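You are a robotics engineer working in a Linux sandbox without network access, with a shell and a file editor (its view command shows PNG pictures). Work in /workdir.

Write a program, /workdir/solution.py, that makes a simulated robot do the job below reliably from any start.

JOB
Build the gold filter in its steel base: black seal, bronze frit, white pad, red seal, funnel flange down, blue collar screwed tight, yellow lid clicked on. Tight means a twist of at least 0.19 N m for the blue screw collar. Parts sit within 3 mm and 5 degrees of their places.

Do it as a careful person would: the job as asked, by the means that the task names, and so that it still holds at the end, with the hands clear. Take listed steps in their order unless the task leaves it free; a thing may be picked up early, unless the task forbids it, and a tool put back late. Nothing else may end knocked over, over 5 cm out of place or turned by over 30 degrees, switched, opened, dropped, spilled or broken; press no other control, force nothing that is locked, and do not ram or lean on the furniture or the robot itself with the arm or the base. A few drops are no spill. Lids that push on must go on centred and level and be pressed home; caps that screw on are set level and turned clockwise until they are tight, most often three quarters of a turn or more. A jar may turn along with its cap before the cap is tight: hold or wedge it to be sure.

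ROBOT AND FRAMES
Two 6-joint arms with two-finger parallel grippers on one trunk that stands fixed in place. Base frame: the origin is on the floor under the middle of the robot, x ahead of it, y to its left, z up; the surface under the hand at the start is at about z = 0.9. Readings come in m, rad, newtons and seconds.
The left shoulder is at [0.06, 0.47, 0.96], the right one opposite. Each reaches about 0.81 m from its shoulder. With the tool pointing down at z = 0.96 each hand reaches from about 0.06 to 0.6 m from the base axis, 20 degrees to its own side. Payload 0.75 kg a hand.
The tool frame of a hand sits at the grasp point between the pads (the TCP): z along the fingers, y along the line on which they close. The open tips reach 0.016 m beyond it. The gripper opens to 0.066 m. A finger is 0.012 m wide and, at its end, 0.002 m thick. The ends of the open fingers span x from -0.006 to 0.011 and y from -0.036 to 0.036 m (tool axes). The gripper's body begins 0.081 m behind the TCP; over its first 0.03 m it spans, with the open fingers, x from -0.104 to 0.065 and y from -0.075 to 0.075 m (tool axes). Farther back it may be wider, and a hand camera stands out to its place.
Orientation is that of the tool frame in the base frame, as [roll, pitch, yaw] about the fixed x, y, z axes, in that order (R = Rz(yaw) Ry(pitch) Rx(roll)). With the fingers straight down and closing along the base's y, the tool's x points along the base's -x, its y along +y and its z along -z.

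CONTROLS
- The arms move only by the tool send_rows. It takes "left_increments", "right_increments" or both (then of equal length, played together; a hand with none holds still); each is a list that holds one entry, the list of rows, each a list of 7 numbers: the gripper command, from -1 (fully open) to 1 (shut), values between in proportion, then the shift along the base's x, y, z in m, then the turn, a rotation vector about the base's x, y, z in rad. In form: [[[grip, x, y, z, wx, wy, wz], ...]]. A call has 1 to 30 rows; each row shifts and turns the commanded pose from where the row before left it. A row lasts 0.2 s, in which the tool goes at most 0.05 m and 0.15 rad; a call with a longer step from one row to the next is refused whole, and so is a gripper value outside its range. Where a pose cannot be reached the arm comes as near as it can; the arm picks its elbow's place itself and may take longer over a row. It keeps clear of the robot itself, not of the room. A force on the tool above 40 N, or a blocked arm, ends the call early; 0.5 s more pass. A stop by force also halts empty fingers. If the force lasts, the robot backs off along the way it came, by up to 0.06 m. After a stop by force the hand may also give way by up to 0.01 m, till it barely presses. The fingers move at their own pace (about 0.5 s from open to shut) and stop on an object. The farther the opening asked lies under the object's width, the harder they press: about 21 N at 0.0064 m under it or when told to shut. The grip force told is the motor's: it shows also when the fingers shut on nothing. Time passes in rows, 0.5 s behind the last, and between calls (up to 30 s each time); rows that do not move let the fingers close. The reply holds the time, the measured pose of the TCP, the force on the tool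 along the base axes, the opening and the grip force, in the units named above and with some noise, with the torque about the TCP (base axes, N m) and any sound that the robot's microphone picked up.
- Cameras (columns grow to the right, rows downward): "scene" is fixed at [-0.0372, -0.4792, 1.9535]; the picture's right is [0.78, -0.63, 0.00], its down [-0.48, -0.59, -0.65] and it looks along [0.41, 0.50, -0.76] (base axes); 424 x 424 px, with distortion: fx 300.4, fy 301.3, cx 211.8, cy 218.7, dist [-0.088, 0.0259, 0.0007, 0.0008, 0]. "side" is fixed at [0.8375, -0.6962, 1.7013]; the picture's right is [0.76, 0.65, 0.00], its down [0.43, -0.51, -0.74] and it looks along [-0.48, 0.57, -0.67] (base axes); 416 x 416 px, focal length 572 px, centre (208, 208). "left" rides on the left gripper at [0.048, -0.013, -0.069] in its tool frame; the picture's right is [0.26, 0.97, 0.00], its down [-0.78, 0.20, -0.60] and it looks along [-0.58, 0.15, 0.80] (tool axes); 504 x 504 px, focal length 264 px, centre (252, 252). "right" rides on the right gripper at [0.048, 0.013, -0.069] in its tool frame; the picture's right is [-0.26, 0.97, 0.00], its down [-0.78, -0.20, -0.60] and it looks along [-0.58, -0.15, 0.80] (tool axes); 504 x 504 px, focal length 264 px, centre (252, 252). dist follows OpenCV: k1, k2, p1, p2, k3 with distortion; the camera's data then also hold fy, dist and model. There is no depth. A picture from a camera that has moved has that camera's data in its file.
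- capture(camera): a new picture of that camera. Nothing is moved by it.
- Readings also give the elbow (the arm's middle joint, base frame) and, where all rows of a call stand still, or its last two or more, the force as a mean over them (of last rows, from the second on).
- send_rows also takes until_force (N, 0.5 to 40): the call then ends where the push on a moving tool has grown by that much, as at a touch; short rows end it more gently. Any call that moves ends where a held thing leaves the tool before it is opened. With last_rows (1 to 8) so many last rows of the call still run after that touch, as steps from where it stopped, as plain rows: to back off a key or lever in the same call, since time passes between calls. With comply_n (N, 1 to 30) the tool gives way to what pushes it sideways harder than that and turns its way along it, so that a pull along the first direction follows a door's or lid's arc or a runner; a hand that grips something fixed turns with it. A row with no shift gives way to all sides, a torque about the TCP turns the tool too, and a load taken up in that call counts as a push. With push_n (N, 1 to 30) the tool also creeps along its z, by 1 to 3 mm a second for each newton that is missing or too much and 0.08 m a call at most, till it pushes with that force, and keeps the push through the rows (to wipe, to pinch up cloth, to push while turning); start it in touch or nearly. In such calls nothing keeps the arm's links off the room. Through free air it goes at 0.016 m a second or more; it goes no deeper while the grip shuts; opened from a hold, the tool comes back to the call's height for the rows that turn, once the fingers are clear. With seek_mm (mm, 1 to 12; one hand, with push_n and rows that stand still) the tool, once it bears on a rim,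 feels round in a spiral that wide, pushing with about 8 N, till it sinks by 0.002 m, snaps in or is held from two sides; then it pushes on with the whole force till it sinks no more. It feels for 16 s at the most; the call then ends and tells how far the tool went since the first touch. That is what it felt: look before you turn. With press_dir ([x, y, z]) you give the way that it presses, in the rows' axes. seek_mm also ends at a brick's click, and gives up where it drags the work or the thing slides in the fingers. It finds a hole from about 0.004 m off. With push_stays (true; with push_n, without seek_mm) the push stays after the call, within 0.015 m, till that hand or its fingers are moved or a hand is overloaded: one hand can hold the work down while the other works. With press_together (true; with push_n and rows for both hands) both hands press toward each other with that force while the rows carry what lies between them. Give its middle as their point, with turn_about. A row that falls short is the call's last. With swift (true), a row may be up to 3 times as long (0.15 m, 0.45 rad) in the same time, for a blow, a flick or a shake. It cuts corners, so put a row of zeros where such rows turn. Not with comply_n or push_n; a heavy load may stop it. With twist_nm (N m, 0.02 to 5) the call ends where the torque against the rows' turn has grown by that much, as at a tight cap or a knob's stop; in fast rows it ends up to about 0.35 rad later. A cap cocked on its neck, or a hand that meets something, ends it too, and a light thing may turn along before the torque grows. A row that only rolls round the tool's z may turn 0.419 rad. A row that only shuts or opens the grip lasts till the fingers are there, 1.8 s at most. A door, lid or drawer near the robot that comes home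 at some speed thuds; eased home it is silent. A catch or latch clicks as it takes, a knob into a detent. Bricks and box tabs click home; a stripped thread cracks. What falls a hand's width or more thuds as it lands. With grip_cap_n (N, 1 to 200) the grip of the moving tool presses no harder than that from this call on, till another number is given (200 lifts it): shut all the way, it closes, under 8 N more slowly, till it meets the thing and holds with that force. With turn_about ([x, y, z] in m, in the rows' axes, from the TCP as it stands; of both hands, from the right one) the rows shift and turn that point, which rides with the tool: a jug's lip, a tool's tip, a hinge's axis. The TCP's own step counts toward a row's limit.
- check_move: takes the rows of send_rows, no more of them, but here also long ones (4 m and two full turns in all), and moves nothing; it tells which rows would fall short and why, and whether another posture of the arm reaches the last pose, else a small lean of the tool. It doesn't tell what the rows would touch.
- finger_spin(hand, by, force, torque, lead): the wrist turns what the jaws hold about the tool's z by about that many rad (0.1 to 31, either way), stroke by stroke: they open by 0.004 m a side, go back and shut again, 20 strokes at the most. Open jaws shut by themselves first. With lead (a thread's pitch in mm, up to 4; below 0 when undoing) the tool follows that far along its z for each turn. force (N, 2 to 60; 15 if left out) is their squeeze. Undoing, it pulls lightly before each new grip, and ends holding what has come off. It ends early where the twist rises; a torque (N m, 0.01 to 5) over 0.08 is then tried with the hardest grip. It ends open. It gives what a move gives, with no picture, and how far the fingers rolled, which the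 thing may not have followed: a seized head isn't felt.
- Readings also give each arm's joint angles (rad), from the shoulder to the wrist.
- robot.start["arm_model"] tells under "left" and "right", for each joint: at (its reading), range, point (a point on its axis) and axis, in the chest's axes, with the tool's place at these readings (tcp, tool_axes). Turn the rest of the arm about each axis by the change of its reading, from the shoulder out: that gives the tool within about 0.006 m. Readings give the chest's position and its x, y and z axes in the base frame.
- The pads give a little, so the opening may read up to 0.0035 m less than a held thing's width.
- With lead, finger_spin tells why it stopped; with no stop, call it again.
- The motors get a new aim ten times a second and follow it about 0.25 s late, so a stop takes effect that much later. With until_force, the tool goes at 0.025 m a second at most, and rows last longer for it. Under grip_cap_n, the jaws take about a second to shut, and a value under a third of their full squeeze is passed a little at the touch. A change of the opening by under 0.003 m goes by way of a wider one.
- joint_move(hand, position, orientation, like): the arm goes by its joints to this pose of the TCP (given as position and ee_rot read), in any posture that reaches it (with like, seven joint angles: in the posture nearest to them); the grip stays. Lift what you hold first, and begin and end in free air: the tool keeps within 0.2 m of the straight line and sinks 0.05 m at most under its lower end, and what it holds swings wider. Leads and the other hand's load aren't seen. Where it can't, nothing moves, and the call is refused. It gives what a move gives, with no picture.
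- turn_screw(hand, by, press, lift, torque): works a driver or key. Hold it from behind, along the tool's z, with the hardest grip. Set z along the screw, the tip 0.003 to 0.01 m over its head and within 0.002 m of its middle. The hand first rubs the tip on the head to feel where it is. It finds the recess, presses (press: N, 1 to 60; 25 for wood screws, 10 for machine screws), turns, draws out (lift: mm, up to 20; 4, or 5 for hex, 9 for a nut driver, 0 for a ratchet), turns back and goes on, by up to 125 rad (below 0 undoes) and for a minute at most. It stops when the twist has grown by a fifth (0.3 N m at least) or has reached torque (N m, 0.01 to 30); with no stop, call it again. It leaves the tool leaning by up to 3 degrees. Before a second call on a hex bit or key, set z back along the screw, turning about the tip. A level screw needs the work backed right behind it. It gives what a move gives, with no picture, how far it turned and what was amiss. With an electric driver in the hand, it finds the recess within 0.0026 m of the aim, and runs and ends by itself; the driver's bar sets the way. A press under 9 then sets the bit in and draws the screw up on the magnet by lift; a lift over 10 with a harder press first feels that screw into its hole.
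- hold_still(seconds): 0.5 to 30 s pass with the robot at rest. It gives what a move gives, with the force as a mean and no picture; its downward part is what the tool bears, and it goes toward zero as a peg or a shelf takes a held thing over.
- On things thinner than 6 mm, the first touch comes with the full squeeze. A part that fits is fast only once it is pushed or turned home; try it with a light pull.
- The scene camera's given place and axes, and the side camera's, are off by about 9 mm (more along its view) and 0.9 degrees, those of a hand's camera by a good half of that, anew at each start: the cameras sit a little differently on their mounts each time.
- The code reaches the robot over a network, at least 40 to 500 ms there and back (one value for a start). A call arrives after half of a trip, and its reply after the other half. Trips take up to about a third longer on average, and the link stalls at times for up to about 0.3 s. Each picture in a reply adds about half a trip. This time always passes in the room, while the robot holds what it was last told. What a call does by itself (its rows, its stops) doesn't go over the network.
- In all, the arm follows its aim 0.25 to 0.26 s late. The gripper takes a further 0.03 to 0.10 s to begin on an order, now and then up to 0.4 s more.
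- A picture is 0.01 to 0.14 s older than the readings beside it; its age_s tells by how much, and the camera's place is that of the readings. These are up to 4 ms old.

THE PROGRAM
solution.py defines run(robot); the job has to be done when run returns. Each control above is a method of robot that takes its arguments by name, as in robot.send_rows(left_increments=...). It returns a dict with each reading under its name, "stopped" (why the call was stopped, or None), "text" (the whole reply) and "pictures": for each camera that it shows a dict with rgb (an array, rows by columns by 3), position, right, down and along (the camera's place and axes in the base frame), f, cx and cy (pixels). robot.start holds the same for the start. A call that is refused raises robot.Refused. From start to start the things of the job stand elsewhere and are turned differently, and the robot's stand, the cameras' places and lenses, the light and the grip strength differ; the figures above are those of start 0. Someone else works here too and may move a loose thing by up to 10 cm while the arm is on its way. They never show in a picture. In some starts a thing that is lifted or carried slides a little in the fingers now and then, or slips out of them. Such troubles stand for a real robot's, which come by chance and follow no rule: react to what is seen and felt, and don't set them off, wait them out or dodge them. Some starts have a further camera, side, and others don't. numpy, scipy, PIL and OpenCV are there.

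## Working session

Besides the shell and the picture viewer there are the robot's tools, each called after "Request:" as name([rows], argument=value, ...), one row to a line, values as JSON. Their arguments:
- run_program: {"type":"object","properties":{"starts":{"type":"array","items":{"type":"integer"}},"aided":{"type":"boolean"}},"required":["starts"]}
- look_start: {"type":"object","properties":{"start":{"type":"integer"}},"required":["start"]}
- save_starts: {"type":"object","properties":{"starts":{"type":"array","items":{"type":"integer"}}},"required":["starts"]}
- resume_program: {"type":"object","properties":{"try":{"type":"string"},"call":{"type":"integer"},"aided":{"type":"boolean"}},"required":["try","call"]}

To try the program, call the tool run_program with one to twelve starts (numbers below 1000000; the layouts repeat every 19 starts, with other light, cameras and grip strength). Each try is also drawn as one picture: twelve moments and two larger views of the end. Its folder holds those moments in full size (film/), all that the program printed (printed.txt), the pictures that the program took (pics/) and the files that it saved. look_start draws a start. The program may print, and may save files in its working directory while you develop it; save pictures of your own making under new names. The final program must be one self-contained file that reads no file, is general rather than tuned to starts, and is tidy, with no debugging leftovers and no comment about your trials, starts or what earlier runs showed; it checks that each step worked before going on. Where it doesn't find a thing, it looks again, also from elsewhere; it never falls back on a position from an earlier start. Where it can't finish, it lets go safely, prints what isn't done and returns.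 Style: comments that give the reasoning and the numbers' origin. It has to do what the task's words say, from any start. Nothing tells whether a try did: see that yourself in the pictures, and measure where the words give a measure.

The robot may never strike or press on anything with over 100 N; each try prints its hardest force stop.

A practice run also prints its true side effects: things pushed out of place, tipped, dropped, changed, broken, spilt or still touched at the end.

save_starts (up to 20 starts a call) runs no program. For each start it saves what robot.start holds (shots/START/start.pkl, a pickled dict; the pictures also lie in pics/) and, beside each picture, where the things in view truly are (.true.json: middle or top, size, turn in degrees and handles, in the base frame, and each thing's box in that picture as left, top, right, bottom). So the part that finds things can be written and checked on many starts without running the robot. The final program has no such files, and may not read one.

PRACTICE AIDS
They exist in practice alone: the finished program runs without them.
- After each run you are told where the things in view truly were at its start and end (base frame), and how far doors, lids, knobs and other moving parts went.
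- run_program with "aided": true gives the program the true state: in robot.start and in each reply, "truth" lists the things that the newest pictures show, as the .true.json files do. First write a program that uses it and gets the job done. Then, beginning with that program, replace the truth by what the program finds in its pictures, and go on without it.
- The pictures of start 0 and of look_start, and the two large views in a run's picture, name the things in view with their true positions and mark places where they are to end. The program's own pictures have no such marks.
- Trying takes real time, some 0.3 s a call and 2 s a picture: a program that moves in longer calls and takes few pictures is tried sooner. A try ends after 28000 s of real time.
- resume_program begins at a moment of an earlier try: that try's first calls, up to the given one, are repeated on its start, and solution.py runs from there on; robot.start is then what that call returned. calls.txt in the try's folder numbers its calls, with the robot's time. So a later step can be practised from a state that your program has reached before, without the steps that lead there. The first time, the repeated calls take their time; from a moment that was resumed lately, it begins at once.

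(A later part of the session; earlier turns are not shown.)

```bash
cd /workdir; cat src/g_steps.py
```

```text
# ---------------------------------------------------------------- the steps

# Heights of each part's underside over the bench when it is in place. The four discs make a stack of 12 mm
# on the well's floor; the funnel's spigot stands on that; the collar's ledge closes on the flange.
SEATS = dict(zip(DISCS, WELL_FLOOR + np.cumsum([0] + [SHAPES[name].height for name in DISCS])))
SEATS.update({"funnel": 56 * MM, "collar": 50 * MM, "lid": 108 * MM})
FUNNEL_TOP = 116 * MM
LEDGE = 16 * MM                  # from the collar's underside up to its ledge
# Ways of the collar's ledge over the funnel's top, as stops (mm outward, mm down, degrees of lean). They differ by what
# the estimates may be off. At 8 degrees the ledge, 4 mm thick, would wedge on the tube, so the lean is given up on the way.
THREADINGS = [[(-2.5, 0, 10), (1.5, 0.5, 10), (1.5, 3.5, 5), (1, 7, 1), (0.5, 11, 0)],
              [(-1.5, 2, 5), (1.5, 6, 5), (0.5, 11, 0)],
              [(-2, 0, 8), (2.5, 0.5, 8), (2, 5, 4), (0.5, 11, 0)]]
READS_HIGH = 1.2 * MM            # from above, the base's rounded edges make it seem this much lower than it is
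THREAD_TOP = 54 * MM             # where the collar rests before it is turned
THREAD = 720 * DEG               # two turns of 2 mm from there to its seat; the twist builds up over the last 25 degrees
OVER_COLLAR = 22 * MM * UP       # from the grip on the collar to where the open fingers are free of it
TIGHT = 0.19                     # N m, from the task
TWIST_FRICTION = 0.11            # N m: about the most that the wrist reads while the collar turns freely

# The lowest height to which the hand brings each part, and the height that the part has to get over first.
WAYS_IN = {name: (RIM, RIM + 4 * MM) for name in DISCS}
WAYS_IN.update({"funnel": (SEATS["funnel"], RIM), "collar": (THREAD_TOP, FUNNEL_TOP), "lid": (SEATS["lid"], FUNNEL_TOP)})


class Job(Handler):
    """The seven parts, in their order. Each is picked, set on the base, and then checked and made fast."""

    def __init__(self, robot):
        super().__init__(robot)
        self.funnel = self.things["funnel"]
        self.turned = 0.0                # how far the collar has been screwed on

    def over_base(self, thing):
        """The part's place in the frame of the base, and its tilt against it."""
        place, axes = thing.pose()
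        return (place - self.base.place) @ self.base.axes, angle(axes[:, 2], self.base.axes[:, 2])

    def height(self, thing):
        return self.over_base(thing)[0][2]

    def look_at_work(self, but=None):
        """Tracks the base, the tall parts on it and the part in the hand."""
        standing = [thing for thing in self.assembly() if thing.name not in DISCS and thing is not but]
        if not any(self.look(*standing, in_view=0.12)):
            self.world.doubt(self.base, 6 * MM, 0, 0)
            fit = max((self.measure(thing, hops=30) for thing in standing), key=lambda fit: fit.merit(in_view=0.12))
            # From some sides steel shows faint edges: a poor fit counts if this wider search leads to the same place,
            # or if so much of the outline is in view that it cannot be chance.
            if fit.merit(in_view=0.12) < (0.43 if flat(fit.correction) < 2 * MM else 0.65 - 0.15 * fit.in_view):
                self.base.lose()
                self.arm.shun()
                raise Setback("the base is not where it was")
            self.world.accept(self.arm, self.picture, fit)
        if self.held():
            self.check_hold(self.held())

    def carry(self, thing, heights):
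        """Brings the held part over the base, to the upper of these heights. Returns the hand's heading."""
        self.call(thing.holder)
        heading = self.heading_at_base(self.arm, thing, self.tilt, heights)[1]
        if heading is None:
            raise Setback("this grip does not reach the base")
        axes = self.level_axes(thing, heading)
        # A tilted hand's camera looks ahead, so the hand stops short at first to have the base in view.
        above = self.base.pose((0, 0, heights[1] + 0.02))[0] - axes @ thing.place - axes[:, 2] * (0.07, 0.07, 0)
        self.travel(above, axes, above[2])
        self.world.doubt(self.base, 1 * MM, 0.2 * MM, 0.1 * DEG)
        self.look_at_work()
        self.hover(thing, heading, self.base, heights[1] - 3 * MM, 3 * MM, 5 * MM)
        return heading

    def hover(self, thing, heading, guide, height, sideways, upright, lean=0.0):
        """Holds the part at this height on the axis of the guide (base or funnel), as checked in a picture.

        A lean lowers the side that is nearer to the arm.
        """
        def target():
            return guide.pose((0, 0, height - (0 if guide is self.base else self.height(guide))))[0]

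        for _ in range(5):
            axes = self.level_axes(thing, heading) @ rot([0, -lean, 0])
            self.arm.settle(target(), axes, thing.place, 0.8 * sideways, 0.8 * upright)
            self.look_at_work()
            miss = target() - thing.pose()[0]
            if flat(miss) < sideways and abs(miss[2]) < upright:
                return

    def sink(self, thing, goal):
        """Lowers the held part past this height. Where it catches, it feels for the way under a light push."""
        self.arm.shift(UP * (goal - 2 * MM - self.height(thing)), pace=0.003)
        for options in (None, {}, {"seek_mm": 2.5}, {"seek_mm": 4}):
            if options is not None:
                self.arm.press(8 if options else 5, 5, **options)
            self.world.doubt(thing, 0.3 * MM, 0.5 * MM, 1 * DEG)
            self.look_at_work()
            if self.height(thing) < goal:
                return True
        return False

    def expect(self, thing, height, looseness=1):
        """Takes a part to be on the base at this height. The doubts are those of its play there, times the looseness."""
        doubts = looseness * np.array([0.7 * MM, 1.5 * MM, 1.5 * DEG])
        self.world.put(thing, *self.base.pose((0, 0, height)), *doubts, self.base)

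    def let_go(self, thing, height):
        self.arm.set_grip(OPEN)
        self.expect(thing, height)

    def stand_back(self):
        """Takes the open hand up and back, so that its camera has the whole work in view."""
        place, axes = self.arm.pose()
        if place[2] < self.cruise() + 0.03:
            stops = [self.raised(place + step, axes, 0, 0.25) for step in (UP * 0.015, (UP - axes[:, 2]) * 0.025)]
            self.through([(stop, axes) for stop in stops], 0.01)

    def inspect(self, thing, heights):
        """Finds a tall part on the base, near one of these heights. Returns its height and whether it is true."""
        def merit(guess):
            self.expect(thing, *guess)
            return self.measure(thing, hops=3 * guess[1]).merit(in_view=0.2) - 0.015 * guess[1]

        for _ in range(3):
            self.stand_back()
            self.look_at_work(but=thing)
            self.expect(thing, *max([(height, looseness) for height in heights for looseness in (1, 4)], key=merit))
            # Halfway between the support of a part that is there and of the base's own edges.
            if self.track(thing, in_view=0.2, support=0.58 if thing.shape.clear else 0.72):
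                place, tilt = self.over_base(thing)
                return place[2] - READS_HIGH, flat(place) < 2.5 * MM and tilt < 4 * DEG
        thing.lose()
        raise Setback("it is not on the base")

    def take_off(self, thing, why):
        """Counts a part that sits badly as loose, so that it is picked from where it is and set on anew."""
        self.world.put(thing, *thing.pose(), 1 * MM, 2 * MM, 4 * DEG)
        raise Setback(why)

    def reach_over(self, point):
        """Brings the fingertips 30 mm over a point of the base's frame. Returns their lowest point and the hand's axes."""
        places = [self.base.pose(point + UP * over)[0] for over in (0, 0.03)]
        for arm in self.arms_by_readiness():
            for tilt in TILTS:
                tips = TIP_CORNER if tilt > 5 * DEG else TIP_MIDDLE
                heading = self.best_heading(arm, places, tilt, tips, self.assembly())[1]
                if heading is not None:
                    axes = tool_axes(heading, tilt)
                    self.call(arm)
                    self.travel(places[1] - axes @ tips, axes, 0)
                    return tips, axes
        raise Setback("the base is out of reach")

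    def poke(self, point, force, drag=None):
        """Presses the shut fingertips down at a point of the base's frame, and may drag them on from there.

        With no force, they stay 2 mm over the point and move through the air.
        """
        tips, axes = self.reach_over(point)
        arm = self.arm
        self.look_at_work()
        arm.set_grip(SHUT, grip_cap_n=200)
        arm.settle(self.base.pose(point + UP * 0.012)[0], axes, tips, 1 * MM, 3 * MM)
        arm.go(self.base.pose(point + UP * 0.002)[0], axes, tips, pace=0.003)
        if force:
            arm.press(force, 10)
        place = arm.pose(tips)[0]
        if drag is not None and place[2] > self.base.pose((0, 0, RIM - 3 * MM))[0][2]:
            arm.go(place + drag, axes, tips, pace=0.002, **(pushing(4) if force else {}))
        arm.shift(UP * 0.03, pace=0.01)
        arm.set_grip(OPEN)

    # -- discs

    def set_disc(self, thing, heading):
        """The fingers do not fit into the well beside a disc, so it is let go just over the rim."""
        corners = np.vstack([finger_points([TIP_NEAR, TIP_FAR], side, self.arm.opening) for side in (1, -1)])
        overhang = max(0, -((corners - thing.place) @ thing.axes[:, 2]).min())
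        self.hover(thing, heading, self.base, RIM + overhang + 2.5 * MM, 0.9 * MM, 1.8 * MM)
        self.let_go(thing, SEATS[thing.name])

    def lie_of(self, thing):
        """The best fit of a disc in the well, lying flat or leaning on the rim; None if it is not there.

        It cannot jam farther down, for even its diagonal is shorter than the well is wide.
        """
        seat, radius = SEATS[thing.name], thing.shape.radius
        poses = [(0, UP * seat, np.eye(3))]
        for turn in np.arange(0, 360, 30) * DEG:
            for overhang in np.array([0, 3, 8]) * MM:
                side = rot(UP * turn)[:, 0]
                axes = rot(np.cross(side, UP) * np.arcsin((RIM - seat) / (2 * radius - overhang)))
                poses.append((0.05, side * 20 * MM + UP * RIM - axes @ side * (radius - overhang), axes))
        walls = [(self.base.shape, *self.base.pose())]
        doubt = np.diag(np.repeat([0.8 * MM, 2 * DEG], [3, 2]) ** 2)
        # Bare steel may mirror something dark, so the black seal has to show its edges as well as its colour.
        best = (0.5 if thing.name == "black seal" else 0, None)
        for handicap, place, axes in poses:
            place, axes = self.base.pose(place)[0], self.base.axes @ axes
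            colour = face_colour(self.picture, thing.shape, place, axes, walls)
            # The well's shade may darken the disc.
            if colour is not None and in_range(colour - self.arm.bench + [(0, 0, 0), (0.5, 0, 0)], thing.shape).any():
                fit = Fit(self.picture, thing.shape.sunk, place, axes, doubt, np.zeros(5), walls, 1)
                best = max(best, (fit.support - 0.03 * fit.surprise - handicap, fit), key=lambda item: item[0])
        return best[1]

    def topple(self):
        """A disc that stands on its edge in the well shows too little to be fitted, but a sweep over the rim lays it down.

        It most likely slipped from one finger first, so the first sweep is along their closing line.
        """
        across = rot(UP * (self.facing() + self.searches * 60 * DEG))[:, 1]
        self.poke(UP * (RIM + 6 * MM) + (across * 27 * MM) @ self.base.axes, 0, drag=across * -45 * MM)

    def secure_disc(self, thing):
        """A leaning disc is pressed down at its high edge, and drawn off the rim."""
        unseen = 0
        for force in (6, 8, 10, 12, 12, 12, 12):
            self.stand_back()
            self.look_at_work()
            fit = self.lie_of(thing)
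            if fit is None:
                unseen += 1
                if unseen == 2:
                    self.topple()
                if unseen == 3:
                    thing.lose()
                    raise Setback("it is not in the well")
                continue
            normal = fit.axes[:, 2] @ self.base.axes
            if angle(normal, UP) < 4.5 * DEG:
                return
            uphill = unit(UP - normal * normal[2])
            top = (fit.place - self.base.place) @ self.base.axes + normal * thing.shape.height
            self.poke(top + uphill * 16 * MM, force, drag=unit(uphill * (1, 1, 0)) * -15 * MM)
        print(f"{thing.name}: may still lean a little; the funnel's seat will tell")

    # -- funnel

    def set_funnel(self, thing, heading):
        for _ in range(3):
            self.hover(thing, heading, self.base, RIM + 5 * MM, 0.9 * MM, 2 * MM)
            if self.sink(thing, RIM - 1 * MM):
                self.arm.press(6, 5)
                self.let_go(thing, SEATS["funnel"])
                return
        raise Setback("it does not go into the well")

    def secure_funnel(self, thing):
        height, true = self.inspect(thing, [SEATS["funnel"], RIM])
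        # On the rim, or on a disc that is askew, it would stand 4 mm high; glare on the base can add 2 mm.
        if height > SEATS["funnel"] + 2.7 * MM or not true:
            self.take_off(thing, "it does not stand in the well")

    # -- collar

    def thread_on(self, collar, heading, stops):
        """Brings the collar's ledge over the funnel's top. Returns whether it got past.

        The skirt has 3.7 mm of play round the tube, but the ledge only 0.5 mm, and feeling for the way
        would drag the loose funnel along. So the collar leans: its low side passes the tube with room
        to spare, and is drawn up against it on the way down, which leaves all the play to the high side.
        """
        self.hover(collar, heading, self.funnel, FUNNEL_TOP - LEDGE + 6 * MM, 0.8 * MM, 2 * MM, stops[0][2] * DEG)
        top, outward = self.funnel.pose((0, 0, self.funnel.shape.height))[0], rot(UP * heading)[:, 0]
        ledge = collar.place + collar.axes[:, 2] * LEDGE
        level = self.level_axes(collar, heading)
        self.through([(top + (outward * out - UP * down) * MM, level @ rot([0, -lean * DEG, 0]), ledge)
                      for out, down, lean in stops], 0.002)
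        self.world.doubt(self.funnel, 0.4 * MM, 0, 1 * DEG)
        self.look_at_work()
        return self.height(collar) < FUNNEL_TOP - LEDGE - 1.5 * MM

    def set_collar(self, thing, heading):
        self.hover(thing, heading, self.funnel, FUNNEL_TOP + 7 * MM, 1.5 * MM, 3 * MM, 5 * DEG)
        if not any(self.thread_on(thing, heading, stops) for stops in THREADINGS * 3):
            self.arm.shun()
            self.hover(thing, heading, self.funnel, FUNNEL_TOP + 7 * MM, 3 * MM, 3 * MM)
            raise Setback("it does not go over the funnel")
        # The tube guides it over the neck better than the soft arm does.
        self.hover(thing, heading, self.base, RIM + 4 * MM, 1 * MM, 3 * MM)
        self.let_go(thing, THREAD_TOP)

    def stroke_range(self, centre, point):
        """The arm and the least tilt with which a hand can swing widely round the collar, and the ends of that swing."""
        places = [centre, centre + OVER_COLLAR]
        for tilt in TILTS:
            for arm in self.arms_by_readiness():
                middle = arm.heading(centre)
                for half in np.array([45, 40, 35, 30]) * DEG:
                    if all(np.isfinite(self.strain(arm, places, tool_axes(middle + end, tilt), point, self.assembly()))
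                           for end in (half, -half)):
                        return arm, tilt, middle + half, middle - half
        raise Trouble("the collar is out of reach for turning")

    def facing(self):
        """The hand's heading, from its closing line."""
        across = self.arm.pose()[1][:, 1]
        return np.arctan2(-across[0], across[1])

    def arc(self, turn, centre, point, step, start=None):
        """Joint readings that turn the hand about the base's axis, with a point of the tool at this centre."""
        path = [self.arm.joints if start is None else start]
        axes = self.arm.true(path[0])[1]
        for share in np.linspace(0, 1, int(abs(turn) / step) + 2)[1:]:
            path += self.arm.line(centre, rot(self.base.axes[:, 2] * turn * share) @ axes, point, start=path[-1])[-1:]
        return path[1:]

    def grip_collar(self, collar, axes):
        """Comes down round the collar from just over it, and takes it with the hardest grip: it must not slide."""
        arm = self.arm
        width, point = GRIPS["collar"]
        self.look_at_work()
        centre = self.base.pose((0, 0, self.height(collar) + collar.shape.height / 2))[0]
        arm.settle(centre + OVER_COLLAR, axes, point, 2 * MM, 5 * MM)
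        arm.go(centre, axes, point, pace=0.008)
        arm.settle(centre, axes, point, 1 * MM, 2.5 * MM)
        arm.set_grip(SHUT, grip_cap_n=200)
        if not arm.holds(width):
            raise Setback("the fingers missed it")

    def stroke(self, last, twists):
        """Turns the collar clockwise up to the hand's last heading, and notes the twist near the thread's end.

        A push of 5 N starts the thread, and lets the base's friction hold 0.5 N m instead of 0.3.
        """
        arm, point = self.arm, GRIPS["collar"][1]
        free = THREAD - 50 * DEG - self.turned
        while not tight(twists) and self.facing() > last + 5 * DEG:
            before, centre = self.facing(), arm.pose(point)[0]
            if free > 10 * DEG:
                arm.follow(self.arc(-min(free, before - last), centre, point, 0.1), twist_nm=0.3, **pushing(5))
                free = 0
            else:
                arm.send(arm.rows([arm.joints] + self.arc(-6 * DEG, centre, point, 2.1 * DEG)), **pushing(5))
                twists.append(arm.reply[arm.side + "_moment"][2])
            self.turned += before - self.facing()

    def secure_collar(self, collar):
        resting = THREAD_TOP - (THREAD_TOP - SEATS["collar"]) * min(self.turned / THREAD, 1)
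        if self.inspect(collar, [resting, RIM, FUNNEL_TOP - LEDGE, FUNNEL_TOP])[0] > RIM + 5 * MM:
            self.take_off(collar, "it is stuck on the funnel")
        centre, point = collar.middle(), GRIPS["collar"][1]
        arm, tilt, first, last = self.stroke_range(centre, point)
        axes = tool_axes(first, tilt)
        self.call(arm)
        self.travel(centre - axes @ point, axes, centre[2] + 0.06)
        twists = []
        while True:
            self.grip_collar(collar, axes)
            self.stroke(last, twists)
            arm.set_grip(OPEN)
            self.world.doubt(self.base, 2 * MM, 0.1 * MM, 0.1 * DEG)
            self.world.doubt(collar, 0.3 * MM, 2 * MM, 1 * DEG)
            if tight(twists) or self.turned > THREAD + 120 * DEG:
                break
            # The hand turns back above the collar, where its fingers are 13 mm clear of the tube.
            centre = arm.pose(point)[0] + OVER_COLLAR
            lift = arm.line(centre, arm.pose()[1], point, pace=0.012)
            arm.follow(lift + self.arc(first - self.facing(), centre, point, 0.1, lift[-1]))
        height, true = self.inspect(collar, [SEATS["collar"], THREAD_TOP, RIM])
        if not (tight(twists) and true and height < SEATS["collar"] + 2.5 * MM):
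            # The count of turns is no longer to be trusted: from here on, feel for the end all the way.
            self.turned = THREAD - 50 * DEG
            raise Setback("it is not screwed home")
        print(f"collar: turned by {self.turned / DEG:.0f} degrees, twist {max(twists):.2f} N m")

    # -- lid

    def clicked(self):
        """Whether the lid was last heard to click on rather than to pop off."""
        heard = " ".join(self.heard)
        return max(heard.rfind("snap"), heard.rfind("click")) > heard.rfind("pop")

    def set_lid(self, thing, heading):
        self.heard.clear()
        for _ in range(3):
            self.hover(thing, heading, self.funnel, FUNNEL_TOP + 5 * MM, 0.7 * MM, 2 * MM)
            if self.sink(thing, FUNNEL_TOP - 2 * MM):
                # It clicks at 10 to 20 N. The pads bear 15 N at most without sliding; the fingertips can do the rest.
                self.arm.press(12)
                self.let_go(thing, SEATS["lid"])
                return
        raise Setback("it does not go onto the funnel")

    def secure_lid(self, thing):
        """The last millimetre does not show, so the lid is always pressed home, and harder if no click is heard."""
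        heights = [SEATS["lid"], FUNNEL_TOP - 4 * MM, FUNNEL_TOP]
        height = self.inspect(thing, heights)[0]
        for force in (20, 26):
            if flat(self.over_base(thing)[0]) > 4 * MM and not self.clicked():
                self.take_off(thing, "it lies off the funnel's middle")
            self.poke(UP * (height + thing.shape.height), force)
            height = self.inspect(thing, heights)[0]
            if self.clicked():
                return
        # With one side caught on the funnel's rim it stands 4 mm high; that shows better from above than its tilt.
        if height > SEATS["lid"] + 2.5 * MM:
            self.take_off(thing, "it does not click on")

    # -- all of it

    def recover(self, thing):
        """Frees the hand after a setback, unless it is only the base that has to be looked for."""
        if thing.holder is not self.arm:
            self.arm.set_grip(OPEN)
        elif self.arm.width is None:
            self.arm.set_grip(OPEN)
            thing.lose()
        elif flat(self.over_base(thing)[0]) < 0.01 and self.height(thing) < WAYS_IN[thing.name][1] - 4 * MM:
            self.let_go(thing, SEATS[thing.name])
        elif self.base.known:
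            self.set_down(thing, *self.source)

    def locate(self, thing):
        """Looks for the base and for a part, if they are lost. A part that is not on the bench may be on the base."""
        if not self.base.known and not self.find_again(self.base):
            raise Setback("the base is not to be seen")
        if not thing.known and not self.find_again(thing):
            self.expect(thing, SEATS[thing.name])
            self.reach_over(UP * (WAYS_IN[thing.name][1] - 0.01))

    def install(self, thing):
        set_on, secure = {"funnel": (self.set_funnel, self.secure_funnel), "collar": (self.set_collar, self.secure_collar),
                          "lid": (self.set_lid, self.secure_lid)}.get(thing.name, (self.set_disc, self.secure_disc))
        lowest, entry = WAYS_IN[thing.name]
        heights = (lowest, entry + 0.02)
        for attempt in range(12):
            try:
                if attempt:
                    self.recover(thing)
                self.locate(thing)
                if thing.holder is None:
                    self.pick(thing, heights)
                if thing.holder is not self.base:
                    set_on(thing, self.carry(thing, heights))
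                secure(thing)
                return
            except Setback as setback:
                print(f"{thing.name}: {setback}; trying again")
        raise Trouble(f"the {thing.name} could not be put in place")

    def finish(self):
        """Sets down what a hand still holds, and takes the hands clear."""
        for thing in self.things.values():
            if thing.holder in self.arms and thing.holder.width is not None:
                self.call(thing.holder)
                try:
                    self.set_down(thing, *self.source)
                except Setback:
                    self.arm.press(2, 30)        # then straight down, onto whatever is under it
        self.arm.set_grip(OPEN)
        self.park()


def tight(twists):
    """The joints stick and slip, so one high reading proves little: it takes three, or two if one is twice the need."""
    firm = [twist for twist in twists if twist > TIGHT + TWIST_FRICTION]
    return len(firm) >= 3 or (len(firm) == 2 and max(firm) > 2 * TIGHT + TWIST_FRICTION)


def run(robot):
    job = Job(robot)
    waiting = list(SEATS)
    try:
        job.survey()
        while waiting:
            job.install(job.things[waiting[0]])
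            waiting.pop(0)
    except Exception as trouble:         # whatever it was, the hands still have to let go and get clear
        print(f"Stopped: {trouble}. Not done: {', '.join(waiting)}.")
    try:
        job.finish()
    except (Trouble, Setback) as trouble:
        print(f"The hand could not be parked: {trouble}.")
```

```bash
cd /workdir; cat src/a_head.py src/b_shapes.py; cat src/c_vision.py
```

```text
"""Assemble the gold filter in its steel base with two soft-jointed arms.

The joint readings put the hand millimetres and degrees from where it is, and the discs
have under a millimetre of play in the well. So all is steered by the hand cameras: every
part is a body of revolution whose outline is fitted to the picture, and one Kalman filter
turns these fits into the places of the parts and the errors of the joints.
"""
import copy

import cv2
import numpy as np
from scipy.spatial.transform import Rotation

MM = 0.001
DEG = np.pi / 180
BENCH = 0.9                      # height of the bench, from the task's description
UP = np.array([0.0, 0.0, 1.0])


class Trouble(Exception):
    """A step failed in a way that trying again does not mend."""


class Setback(Exception):
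    """A step failed, but the part can be looked for and the step begun anew."""


def rot(vector):
    return cv2.Rodrigues(np.asarray(vector, float))[0]


def rotvec(R):
    return Rotation.from_matrix(R).as_rotvec()


def unit(v):
    return v / np.linalg.norm(v, axis=-1, keepdims=True)


def flat(v):
    """Length of the level part of a vector."""
    return float(np.hypot(v[0], v[1]))


def swing(a, b):
    """Rotation vector of the shortest turn from direction a to direction b."""
    cross = np.cross(a, b)
    sine = np.linalg.norm(cross)
    return cross * (np.arctan2(sine, a @ b) / max(sine, 1e-12))


def angle(a, b):
    return float(np.linalg.norm(swing(a, b)))


def tool_axes(heading, tilt):
    """Fingers down, then tilted about their closing line to point along the heading."""
    return rot(UP * heading) @ rot([0, -tilt, 0]) @ np.diag([-1.0, 1.0, -1.0])


# ---------------------------------------------------------------- the parts

NEAR, FAR, ALL = 1, -1, 0        # which half of a circle, seen from the camera
OUTLINE, HOLE, CREASE = 1, -1, 0  # the part lies inside an edge, outside it, or on both sides


class Shape:
    """A body of revolution, given in mm from the middle of its underside.

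    rings: circular edges (radius, height, half, kind) as seen from above; underside: those that show only from below;
    walls: upright outlines (radius, from, to); solids: hollow cylinders that hide things (bore, radius, from, to);
    face: a circle at its top side.
    Colours are (lightness, red - green, yellow - blue) in log units, less those of the bench:
    colour holds their lower and upper bounds on the face, tint the way in which the part
    stands out from whatever is behind it.
    """

    def __init__(self, radius, height, rings, walls, solids, face, colour, tint, underside=(), clear=False):
        self.radius, self.height = radius * MM, height * MM
        self.rings, self.underside = ([(r * MM, z * MM, half, kind) for r, z, half, kind in each]
                                      for each in (rings, underside))
        self.walls = np.array(walls, float) * MM
        self.solids = np.array(solids, float) * MM
        self.face = np.array(face, float) * MM
        self.colour = np.array(colour, float)
        self.tint, self.clear = tint, clear
        self.held = self
        # The edge strength that makes a candidate: steel and clear plastic show fainter edges.
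        self.likeness = 0.6 if height > 30 else 0.88

    def to_middle(self, axes):
        """From the middle of its underside to its very middle."""
        return axes[:, 2] * self.height / 2

    def sag(self, axes):
        """How far its lowest point lies under its middle."""
        return abs(axes[2, 2]) * self.height / 2 + flat(axes[:, 2]) * self.radius

    def carrying(self, other, height):
        """This shape, partly hidden by another one that sits on its axis at this height."""
        laden = copy.copy(self)
        laden.solids = np.vstack([self.solids, other.solids + (0, 0, height, height)])
        return laden


def disc(radius, height, bore, colour, tint):
    rings = [(radius, height, FAR, OUTLINE), (radius, 0, NEAR, OUTLINE)]
    creases = [(radius, height, NEAR, CREASE)]
    if bore:
        rings += [(bore, height, NEAR, HOLE), (bore, 0, FAR, HOLE)]
        creases += [(bore, height, FAR, CREASE)]
    body = ([], [(bore, radius, 0, height)], (16 if bore else 12, height), colour)
    shape = Shape(radius, height, rings, *body, tint)
    # From as near as in the fingers, the edges of its top side show too, and must not be taken for the outline.
    shape.held = Shape(radius, height, rings + creases, *body, tint)
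    # The well's wall mirrors a disc that lies in it, so there its edges are sought without regard to its tint.
    shape.sunk = Shape(radius, height, rings, *body, None)
    return shape


# The edges as they show in close views from several sides (light parts look a little larger than dark ones).
SHAPES = {
    "black seal": disc(18.28, 3, 13.35, [(-1.6, -0.5), (-0.2, 0.08), (-0.4, -0.05)], (-1.2, 0, 0)),
    "bronze frit": disc(18.57, 4, 0, [(-1.1, -0.2), (0.16, 0.4), (0.3, 0.85)], (-0.2, 0.7, 0.7)),
    "white pad": disc(18.72, 2, 0, [(0.08, 0.8), (-0.18, 0.04), (-0.4, -0.06)], (2.0, 0, 0)),
    "red seal": disc(18.28, 3, 13.35, [(-1.0, 0.0), (0.45, 1.2), (0.0, 0.65)], (0, 1.4, 0)),
    "base": Shape(50, 60,
                  [(49.25, 24, FAR, CREASE), (49.35, 24.4, NEAR, CREASE), (50, 2.5, NEAR, CREASE),
                   (23.1, 28, NEAR, CREASE), (22.65, 60.2, FAR, CREASE), (20.7, 60, NEAR, CREASE),
                   (19.25, 58.6, ALL, CREASE), (19.25, 44.1, FAR, CREASE), (3.9, 44.1, ALL, CREASE)],
                  [(50, 4, 21), (23.1, 30, 43)],
                  [(0, 49, 0, 24), (0, 22.9, 0, 44), (19.25, 22.8, 44, 58.5), (20.6, 22.5, 58, 60)],
                  (42, 24), [(-0.7, 0.6), (-0.15, 0.02), (-0.35, -0.09)], None),
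    "funnel": Shape(22.5, 60,
                    [(19.9, 60, FAR, OUTLINE), (20, 59.8, NEAR, CREASE), (16.95, 60, ALL, CREASE),
                     (22.5, 8.3, FAR, OUTLINE), (22.5, 4.9, NEAR, OUTLINE),
                     (14.6, 8.9, NEAR, HOLE), (14.6, 4.5, FAR, HOLE)],
                    [(20, 25, 57)], [(0, 20, 4, 60)],
                    (18.5, 8), [(-0.4, 0.3), (-0.15, 0.02), (-0.3, -0.09)], (0, -3, -8), clear=True),
    "collar": Shape(28.5, 20,
                    [(28.15, 20, FAR, OUTLINE), (20.55, 20, NEAR, HOLE), (20.55, 20, FAR, CREASE),
                     (28.5, 0.45, NEAR, OUTLINE), (23.7, 0.45, FAR, HOLE)],
                    [(28.9, 3, 14)], [(23.9, 28.1, 1, 16.1), (20.55, 28.1, 16.1, 20)],
                    (24, 19), [(-1.2, 0.2), (-0.6, 0.0), (-1.6, -0.5)], (0, 0, -1.0),
                    [(28.5, 0.45, FAR, CREASE), (23.7, 0.45, NEAR, CREASE), (20.55, 16.1, FAR, HOLE)]),
    "lid": Shape(23.5, 12,
                 [(23.35, 12, FAR, OUTLINE), (23.35, 12, NEAR, CREASE), (23.4, 0.5, NEAR, OUTLINE)],
                 [(23.5, 2, 9)], [(20.2, 23.3, 1, 8), (0, 23.3, 8, 12)],
                 (14, 11), [(-0.5, 0.3), (-0.1, 0.19), (0.35, 1.7)], (0, 0, 1.0),
                 [(23.4, 0.5, FAR, CREASE), (20.2, 0, ALL, CREASE), (20.2, 8, ALL, CREASE)]),
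}
DISCS = ("black seal", "bronze frit", "white pad", "red seal")
COLOURFUL = ("collar", "red seal", "bronze frit", "lid")
PEDESTAL = 15 * MM               # the discs lie on posts of this height
RIM, WELL_FLOOR = 60 * MM, 44 * MM           # heights on the base


# ---------------------------------------------------------------- pictures

FEATURES = np.array([[1 / 3, 1, 0.5], [1 / 3, -1, 0.5], [1 / 3, 0, -1]], np.float32)
WAYS = 16                        # edge directions told apart in the coarse search


def log_colour(rgb):
    # The 8 keeps the grain of dark pixels from passing for colour.
    return np.log(np.maximum(rgb, 0) + 8) @ FEATURES


class Picture:
    """One picture of a hand camera, with the joints and the opening at which it was taken."""

    def __init__(self, data, joints, opening):
        self.joints, self.opening = joints, opening
        self.f = data["f"]
        self.centre = np.array([data["cx"], data["cy"]]) - 0.5
        self.rgb = cv2.GaussianBlur(data["rgb"].astype(np.float32), (0, 0), 0.7)
        self.size = self.rgb.shape[0]
        self.colour = log_colour(cv2.GaussianBlur(self.rgb, (0, 0), 0.8))
        self.slope = [cv2.Sobel(self.colour, -1, *d) / 8 for d in ((1, 0), (0, 1))]
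        steps = self.contrast(self.rgb[:, 2:] - self.rgb[:, :-2]) / 2
        self.grain = max(float(np.median(steps)), 0.3)
        self.free = np.ones((self.size, self.size), np.uint8)
        self.eye, self.axes = np.zeros(3), np.eye(3)
        self.maps = {}

    @staticmethod
    def contrast(step):
        # Colour counts more than lightness: it has less grain, and shadows do not change it.
        return np.linalg.norm((step @ FEATURES) * np.float32([1, 1.2, 1.5]), axis=-1)

    def project(self, points):
        local = (points - self.eye) @ self.axes
        return local[..., :2] / np.maximum(local[..., 2:], 1e-3) * self.f + self.centre

    def rays(self, pixels):
        xy = (np.asarray(pixels, float) - self.centre) / self.f
        return unit(np.concatenate([xy, np.ones_like(xy[..., :1])], -1) @ self.axes.T)

    def shows(self, pixels):
        """Which pixels lie in the picture and clear of the fingers."""
        inside = (pixels.min(-1) > 3) & (pixels.max(-1) < self.size - 4)
        at = np.clip(pixels, 0, self.size - 1).round().astype(int)
        return inside & (self.free[at[..., 1], at[..., 0]] > 0)

    def unmask(self):
        self.free[:] = 1
        self.maps.clear()

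    def colour_at(self, pixels):
        at = np.clip(pixels, 0, self.size - 1).round().astype(int)
        return self.colour[at[..., 1], at[..., 0]]

    def nearest_edges(self, pixels, normals, reach, signs, tint, lenience=0.0):
        """For each point, how far along its normal the likeliest edge lies, and whether there is one.

        An edge across which the tint changes the wrong way counts by the lenience (0 to 1).
        """
        t = np.arange(-np.ceil(reach) - 1, np.ceil(reach) + 1.1, 0.5)
        across = (pixels[:, None] + normals[:, None] * t[:, None]).astype(np.float32)
        along = (normals[:, None, ::-1] * [-1, 1]).astype(np.float32)
        profile = sum(cv2.remap(self.rgb, across + k * along, None, cv2.INTER_CUBIC,
                                borderMode=cv2.BORDER_REPLICATE) for k in (-1.5, -0.5, 0.5, 1.5)) / 4
        slope = self.contrast(profile[:, 2:] - profile[:, :-2])
        before, here, after = slope[:, :-2], slope[:, 1:-1], slope[:, 2:]
        peak = (here >= before) & (here > after) & (here > 2 * self.grain) & (abs(t[2:-2]) <= reach)
        merit = peak * np.minimum(here, 15) * np.exp(-(t[2:-2] / reach) ** 2)
        if tint is not None:
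            tinted = log_colour(profile) @ np.float32(tint)
            merit *= np.where((tinted[:, :-4] - tinted[:, 4:]) * signs[:, None] >= 0, 1, lenience)
        best = (np.arange(len(pixels)), merit.argmax(1))
        bend = np.minimum(before - 2 * here + after, -1e-6)[best]
        offset = t[2:-2][best[1]] + 0.25 * (before - after)[best] / bend
        found = merit[best] > 0
        return np.where(found, offset, 0), found

    def edge_map(self, way, tint):
        """Between -100 and 100: how much each pixel is an edge facing this way. Clutter averages to 0."""
        key = (way if tint else way % (WAYS // 2), tint)
        if key not in self.maps:
            c, s = np.cos(2 * np.pi * way / WAYS).item(), np.sin(2 * np.pi * way / WAYS).item()
            du, dv = self.slope
            if tint:
                strength = -((du * c + dv * s) @ np.float32(tint)) / 0.12
            else:
                weight = np.float32([1, 4, 4])
                strength = (np.sqrt((du * c + dv * s) ** 2 @ weight) - np.sqrt((dv * c - du * s) ** 2 @ weight)) / 0.035
            self.maps[key] = np.pad((np.clip(strength, -1, 1) * 100 * self.free).round().astype(np.int8), self.size // 4)
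        return self.maps[key]


def covered(points, eye, solids):
    """Which points these hollow cylinders hide from the eye (all in their frame)."""
    margin = -0.3 * MM           # so that a surface does not hide the edges that lie on it
    ray = points - eye
    rise = np.where(abs(ray[:, 2]) < 1e-9, 1e-9, ray[:, 2])
    closest = -(ray[:, :2] @ eye[:2]) / np.maximum((ray[:, :2] ** 2).sum(1), 1e-12)
    hidden = np.zeros(len(points), bool)

    def radius(t):
        return np.linalg.norm(eye[:2] + ray[:, :2] * t[:, None], axis=1)

    for bore, outer, low, high in solids:
        a, b = (low - margin - eye[2]) / rise, (high + margin - eye[2]) / rise
        enter, leave = np.maximum(np.minimum(a, b), 0), np.minimum(np.maximum(a, b), 1)
        hidden |= ((enter < leave) & (radius(np.clip(closest, enter, leave)) < outer + margin)
                   & (np.maximum(radius(enter), radius(leave)) > (bore - margin if bore else -1)))
    return hidden


class Outline:
    """The edge points of a shape at a pose that the picture should show.

    change holds how far each moves along its normal, in pixels, for a shift of the shape
    and for a tilt about its own x and y. others are the (shape, place, axes) that may hide it.
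    """

    def __init__(self, picture, shape, place, axes, others=(), spacing=3.0):
        eye = (picture.eye - place) @ axes
        facing = np.arctan2(eye[1], eye[0])
        per_metre = picture.f / np.linalg.norm(eye) / spacing
        parts = []
        for r, z, half, kind in shape.rings + (shape.underside if eye[2] < 0 else []):
            half = half if eye[2] > z else -half         # from below, the halves of a circle change roles
            side = np.arccos(min(r / max(flat(eye), 1e-6), 1))
            first, span = {NEAR: (-side, 2 * side), FAR: (side, 2 * (np.pi - side)), ALL: (0, 2 * np.pi)}[half]
            count = int(min(r * span * per_metre, 10 * span))
            parts.append((facing + first + span * (np.arange(count) + 0.5) / max(count, 1), r, z, 0, kind))
        for r, low, high in shape.walls:
            side = np.arccos(min(r / max(flat(eye), 1e-6), 1))
            count = int(min((high - low) * per_metre * np.sin(side) * flat(eye) / np.linalg.norm(eye), 20))
            for turn in (-side, side):
                parts.append((np.full(count, facing + turn), r, np.linspace(low, high, count), 1, OUTLINE))
        table = np.vstack([np.stack(np.broadcast_arrays(*part, k), 1) for k, part in enumerate(parts)])
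        turn, r, z, upright, kind, group = table.T
        outward = np.stack([np.cos(turn), np.sin(turn), 0 * turn], 1)
        local = outward * r[:, None] + UP * z[:, None]
        tangent = np.where(upright[:, None] > 0, UP, np.cross(UP, outward)) @ axes.T
        arms = local @ axes.T
        points = place + arms

        # The plane through the eye and the edge gives the edge's normal in the picture.
        plane = np.cross(points - picture.eye, tangent)
        plane *= np.where((plane * (outward @ axes.T)).sum(1) < 0, -1, 1)[:, None]
        plane /= np.maximum(np.linalg.norm(plane @ picture.axes[:, :2], axis=1), 1e-12)[:, None]
        depth = (points - picture.eye) @ picture.axes[:, 2]
        shift = plane * (picture.f / np.maximum(depth, 1e-3))[:, None]
        pixels = picture.project(points)

        keep = depth > 0.02
        if not shape.clear:
            keep &= ~covered(local, eye, shape.solids)
        self.whole = int(keep.sum())
        keep &= picture.shows(pixels)
        for other, at, turned in others:
            keep &= ~covered((points - at) @ turned, (picture.eye - at) @ turned, other.solids)
        self.pixels = pixels[keep]
        self.normals = (plane @ picture.axes[:, :2])[keep]
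        self.change = np.hstack([shift, np.cross(arms, shift) @ axes[:, :2]])[keep]
        self.signs = kind[keep] * (shape.tint is not None)
        self.groups = group[keep].astype(int)


def search(picture, shape, place, axes, across, along, others=(), in_view=0.0):
    """Slide the outline over the picture (across, in pixels) and along the line of sight (in m).

    Returns the best mean edge strength (1 at most) and the place that gave it.
    """
    middle = shape.to_middle(axes)
    sight = place + middle - picture.eye
    distance = np.linalg.norm(sight)
    step = distance ** 2 / (picture.f * max(shape.radius, shape.height / 2))   # one pixel of size
    steps = int(along / step + 0.5)
    w, pad = int(np.ceil(across)), picture.size // 4
    best = (-1.0, place)
    for k in range(-steps, steps + 1):
        scale = 1 + k * step / distance
        line = Outline(picture, shape, picture.eye + sight * scale - middle, axes, others)
        if len(line.pixels) < max(12, in_view * line.whole):
            continue
        ways = np.round(np.arctan2(line.normals[:, 1], line.normals[:, 0]) / (2 * np.pi) * WAYS).astype(int)
        total = np.zeros((2 * w + 1, 2 * w + 1), np.int32)
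        for (u, v), way, sign in zip(line.pixels.round().astype(int) + pad, ways, line.signs):
            way = (way + (WAYS // 2 if sign < 0 else 0)) % WAYS
            total += picture.edge_map(way, shape.tint if sign else None)[v - w:v + w + 1, u - w:u + w + 1]
        v, u = np.unravel_index(total.argmax(), total.shape)
        score = total[v, u] / len(line.pixels) / 100
        if score > best[0]:
            ray = picture.rays(picture.project(place + middle) + (u - w, v - w))
            best = (float(score), picture.eye + ray * distance * scale - middle)
    return best


def tilted(axes, tilt):
    return axes @ rot([tilt[0], tilt[1], 0])


def all_round(tilt, count):
    return [rot(rot(UP * turn)[:, 0] * tilt * DEG) for turn in np.linspace(0, 2 * np.pi, count, endpoint=False)]


# The axes of a part for each way in which it may lie. A fit finds its own way over the 8 degrees or so between them.
UPRIGHT = [np.eye(3)]
LEANING = UPRIGHT + all_round(12, 6) + all_round(25, 10) + all_round(40, 12)
ANY_WAY = LEANING + all_round(90, 24) + [axes * (1, -1, -1) for axes in LEANING]


def restful(axes):
    """Whether a part can lie like this with nothing to lean on."""
    return max(abs(axes[2, 2]), flat(axes[:, 2])) > np.cos(6 * DEG)


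def robust_step(change, offsets, prior, pull, scale):
    """Least squares with a prior, in which stray edges lose their say (Cauchy weights)."""
    step = np.zeros(change.shape[1])
    for _ in range(4):
        weight = 1 / (1 + ((offsets - change @ step) / scale) ** 2) / max(scale, 0.6) ** 2
        information = change.T @ (change * weight[:, None]) + prior
        step = np.linalg.solve(information, change.T @ (weight * offsets) - prior @ pull)
    return step, information


class Fit:
    """Refines a pose on the picture's edges, from a start near it and under a prior about (place, axes).

    Gives the correction (shift, tilt), its covariance, the count and the share of the outline's points that are in view,
    and the support: the share of those that lie on an edge.
    """

    def __init__(self, picture, shape, place, axes, covariance, start, others, lenience):
        self.correction, self.covariance = np.array(start, float), covariance
        self.support = self.count = self.in_view = self.surprise = 0.0
        # Blur and shading move each edge as a whole by some 0.3 pixels: that is estimated along.
        edges = len(shape.rings + shape.underside) + 2 * len(shape.walls)
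        prior = np.eye(5 + edges) / 0.3 ** 2
        prior[:5, :5] = np.linalg.inv(covariance)
        for reach in (3.5, 3, 2, 2, 1.5):
            self.place, self.axes = place + self.correction[:3], tilted(axes, self.correction[3:])
            line = Outline(picture, shape, self.place, self.axes, others)
            if len(line.pixels) < 12:
                return
            offsets, found = picture.nearest_edges(line.pixels, line.normals, reach, line.signs, shape.tint, lenience)
            change = np.hstack([line.change, np.eye(edges)[line.groups]])
            step, information = robust_step(change[found], offsets[found], prior,
                                            np.r_[self.correction, np.zeros(edges)], reach / 3)
            self.correction += step[:5]
        self.place, self.axes = place + self.correction[:3], tilted(axes, self.correction[3:])
        self.covariance = np.linalg.inv(information)[:5, :5]
        self.count, self.in_view = len(found), len(found) / line.whole
        self.support = float(np.mean(found & (abs(offsets - line.change @ step[:5]) < 0.9)))
        self.surprise = float(np.sqrt(self.correction @ prior[:5, :5] @ self.correction))

    def merit(self, in_view=0.0):
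        """The support, less a little for straying from the expected pose; 0 if it strays far or shows too little."""
        return self.support - 0.01 * self.surprise if self.in_view > in_view and self.surprise < 6 else 0.0


def face_colour(picture, shape, place, axes, others=()):
    """The median colour of a shape's top side, or None if too little of it is in view."""
    turn = np.linspace(0, 2 * np.pi, 40, endpoint=False)
    radius, height = shape.face
    points = place + (radius * np.stack([np.cos(turn), np.sin(turn), 0 * turn], 1) + UP * height) @ axes.T
    pixels = picture.project(points)
    keep = picture.shows(pixels)
    for other, at, turned in others:
        keep &= ~covered((points - at) @ turned, (picture.eye - at) @ turned, other.solids)
    return np.median(picture.colour_at(pixels[keep]), 0) if keep.sum() >= 8 else None


def like_bench(colour, bench):
    return np.all(abs(colour - bench) < (0.45, 0.06, 0.08), -1)


def find_bench(picture):
    """The bench's colour and the area that it spans: the convex hull of the large beige patches."""
    colours = picture.colour[::4, ::4][picture.free[::4, ::4] > 0]
    colours = colours[colours[:, 0] > np.percentile(colours[:, 0], 35)]
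    colours = colours[colours[:, 2] < np.median(colours[:, 2]) + 0.45]           # not the lid or the frit
    bench = np.median(colours[colours[:, 2] > np.percentile(colours[:, 2], 90) - 0.08], 0)
    beige = like_bench(picture.colour, bench) * picture.free
    beige = cv2.morphologyEx(beige, cv2.MORPH_OPEN, np.ones((9, 9), np.uint8))
    _, labels, stats, _ = cv2.connectedComponentsWithStats(beige)
    large = np.flatnonzero(stats[1:, cv2.CC_STAT_AREA] > 1500) + 1
    area = np.zeros_like(beige)
    if len(large):
        cv2.fillConvexPoly(area, cv2.convexHull(cv2.findNonZero(np.isin(labels, large).astype(np.uint8))), 1)
    return bench, area


def find_post(picture):
    """The near corner of the hood's left post: it stands out by 0.07 m where the dark worktop behind the bench ends."""
    ground = np.stack(np.mgrid[0.35:0.75:0.003, -0.15:0.55:0.003], -1)
    pixels = picture.project(np.insert(ground, 2, BENCH, -1))
    dark = picture.shows(pixels) & (picture.colour_at(pixels)[..., 0] < find_bench(picture)[0][0] - 0.75)
    dark = cv2.morphologyEx(dark.astype(np.uint8), cv2.MORPH_OPEN, np.ones((7, 7), np.uint8))
    count, labels, stats, _ = cv2.connectedComponentsWithStats(dark)
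    if count < 2:
        return None
    worktop = ground[labels == stats[1:, cv2.CC_STAT_AREA].argmax() + 1]
    return worktop[(worktop @ (-1, 1)).argmax()] - (0.07, 0)


def in_range(colour, shape):
    return np.all((colour > shape.colour[:, 0]) & (colour < shape.colour[:, 1]), -1)


def candidates(picture, shape, level, lies):
    """(place, axes) on the bench, at about this level, at which a shape's outline and colour show: best first."""
    def on_ray(ray, axes):
        return picture.eye + ray * (level + shape.sag(axes) - picture.eye[2]) / ray[2]

    def best_of(starts, *reach, in_view):
        return max(((*search(picture, shape, middle - shape.to_middle(axes), axes, *reach, in_view=in_view), axes)
                    for middle, axes in starts), key=lambda pose: pose[0])

    bench, area = find_bench(picture)
    likeness = shape.likeness * (1 if lies is UPRIGHT else 0.75)     # what leans on something is partly hidden by it
    coloured = in_range(picture.colour - bench, shape) * picture.free * area
    tile = 36
    found = []
    for v in range(tile // 2, picture.size, tile):
        for u in range(tile // 2, picture.size, tile):
            ray = picture.rays((u, v))
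            if ray[2] > -0.4:
                continue
            distance = np.linalg.norm(on_ray(ray, np.eye(3)) - picture.eye)
            size = shape.radius * picture.f / distance
            w = int(size) + tile // 2
            if coloured[max(v - w, 0):v + w, max(u - w, 0):u + w].sum() < 0.4 * size ** 2:
                continue
            # An arm that has seen nothing yet may misjudge the distance by a tenth.
            score, place, axes = best_of([(on_ray(ray, axes), axes) for axes in lies if restful(axes)],
                                         tile // 2 + 1, 0.1 * distance, in_view=0.5)
            if score < 0.6 * likeness:
                continue
            middle = place + shape.to_middle(axes)
            score, place, axes = best_of([(middle, axes) for axes in lies], 4, 0.05 * distance, in_view=0.7)
            colour = face_colour(picture, shape, place, axes)
            foot = np.clip(picture.project(place), 0, picture.size - 1).astype(int)
            if score > likeness and colour is not None and in_range(colour - bench, shape) and area[foot[1], foot[0]]:
                found.append((score, place, axes))
    return [pose for _, *pose in sorted(found, key=lambda item: -item[0])]


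# ---------------------------------------------------------------- the fingers in the picture

def finger_points(corners, side, opening):
    """Points of one finger (mm; y counts from its inner face) in the tool frame."""
    points = np.array(corners, float) * MM
    points[:, 1] = side * (points[:, 1] + opening / 2)
    return points


# Corners of a finger in the tool frame, fitted to its edges at six openings.
TIP_NEAR, TIP_OUTER, TIP_FAR = (8.4, 0, 16), (8.4, 1.7, 16), (-1.4, 0, 15.7)
ROOT_FAR, ROOT_OUTER = (-14.25, 3.55, -20), (15.5, 17.75, -20)
FINGER_HULL = [TIP_NEAR, TIP_OUTER, TIP_FAR, (-1.4, 2, 16), ROOT_OUTER, (17, 0, -20),
               (-30, 6, -62), (-30, 38, -62), (26, 40, -55), (26, 0, -55)]


def mask_fingers(picture, mount):
    """Marks the pixels that the fingers may cover."""
    picture.eye, picture.axes = mount
    for side in (1, -1):
        hull = cv2.convexHull(picture.project(finger_points(FINGER_HULL, side, picture.opening)).round().astype(np.int32))
        cv2.fillConvexPoly(picture.free, hull, 0)
    picture.free = cv2.erode(picture.free, np.ones((7, 7), np.uint8))


def fit_mount(pictures, eye, axes):
    """The camera's true place and axes in the tool frame, from the edges of the open fingers in its pictures."""
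    picture = pictures[0]
    points, lines = [], []
    for side in (1, -1):
        inside = finger_points([(2, 6, -10)], side, picture.opening)[0]
        for a, b, count in ((TIP_NEAR, TIP_FAR, 8), (TIP_FAR, ROOT_FAR, 24), (TIP_OUTER, ROOT_OUTER, 24)):
            a, b = finger_points([a, b], side, picture.opening)
            points += list(np.linspace(a, b, count + 2)[1:-1])
            lines += [(b - a) * np.sign(np.cross(a - eye, b - a) @ (a - inside))] * count
    points = np.array(points)

    def edges(moved):
        picture.eye, picture.axes = eye + moved[:3], rot(moved[3:]) @ axes
        rays = points - picture.eye
        plane = np.cross(rays, lines)
        plane /= np.linalg.norm(plane @ picture.axes[:, :2], axis=1)[:, None]
        shift = plane * (picture.f / (rays @ picture.axes[:, 2]))[:, None]
        return picture.project(points), plane @ picture.axes[:, :2], -np.hstack([shift, np.cross(rays, shift)])

    # Try every offset up to 18 mm for the one that has dark fingers inside the edges and light outside.
    normals = edges(np.zeros(6))[1]
    grid = np.mgrid[-18:18.1:1.5, -18:18.1:1.5, -18:18.1:1.5].reshape(3, -1).T * MM
    pixels = picture.project(points - grid[:, None])
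    score = sum(np.clip(p.colour_at(pixels + 4 * normals)[..., 0] - p.colour_at(pixels - 4 * normals)[..., 0], -1, 1).sum(1)
                for p in pictures)
    moved = np.r_[grid[score.argmax()], 0, 0, 0]
    prior = np.diag(np.repeat([1 / (5 * MM), 1 / (0.35 * DEG)], 3) ** 2)    # the mount's scatter
    for reach in (7, 6, 4, 3, 2, 2, 1.5):
        pixels, normals, change = edges(moved)
        offsets, found = map(np.concatenate, zip(*(
            p.nearest_edges(pixels, normals, reach, np.ones(len(pixels)), (-1, 0, 0)) for p in pictures)))
        moved += robust_step(np.tile(change, (len(pictures), 1))[found], offsets[found], prior, moved, reach / 3)[0]
    return eye + moved[:3], rot(moved[3:]) @ axes
```

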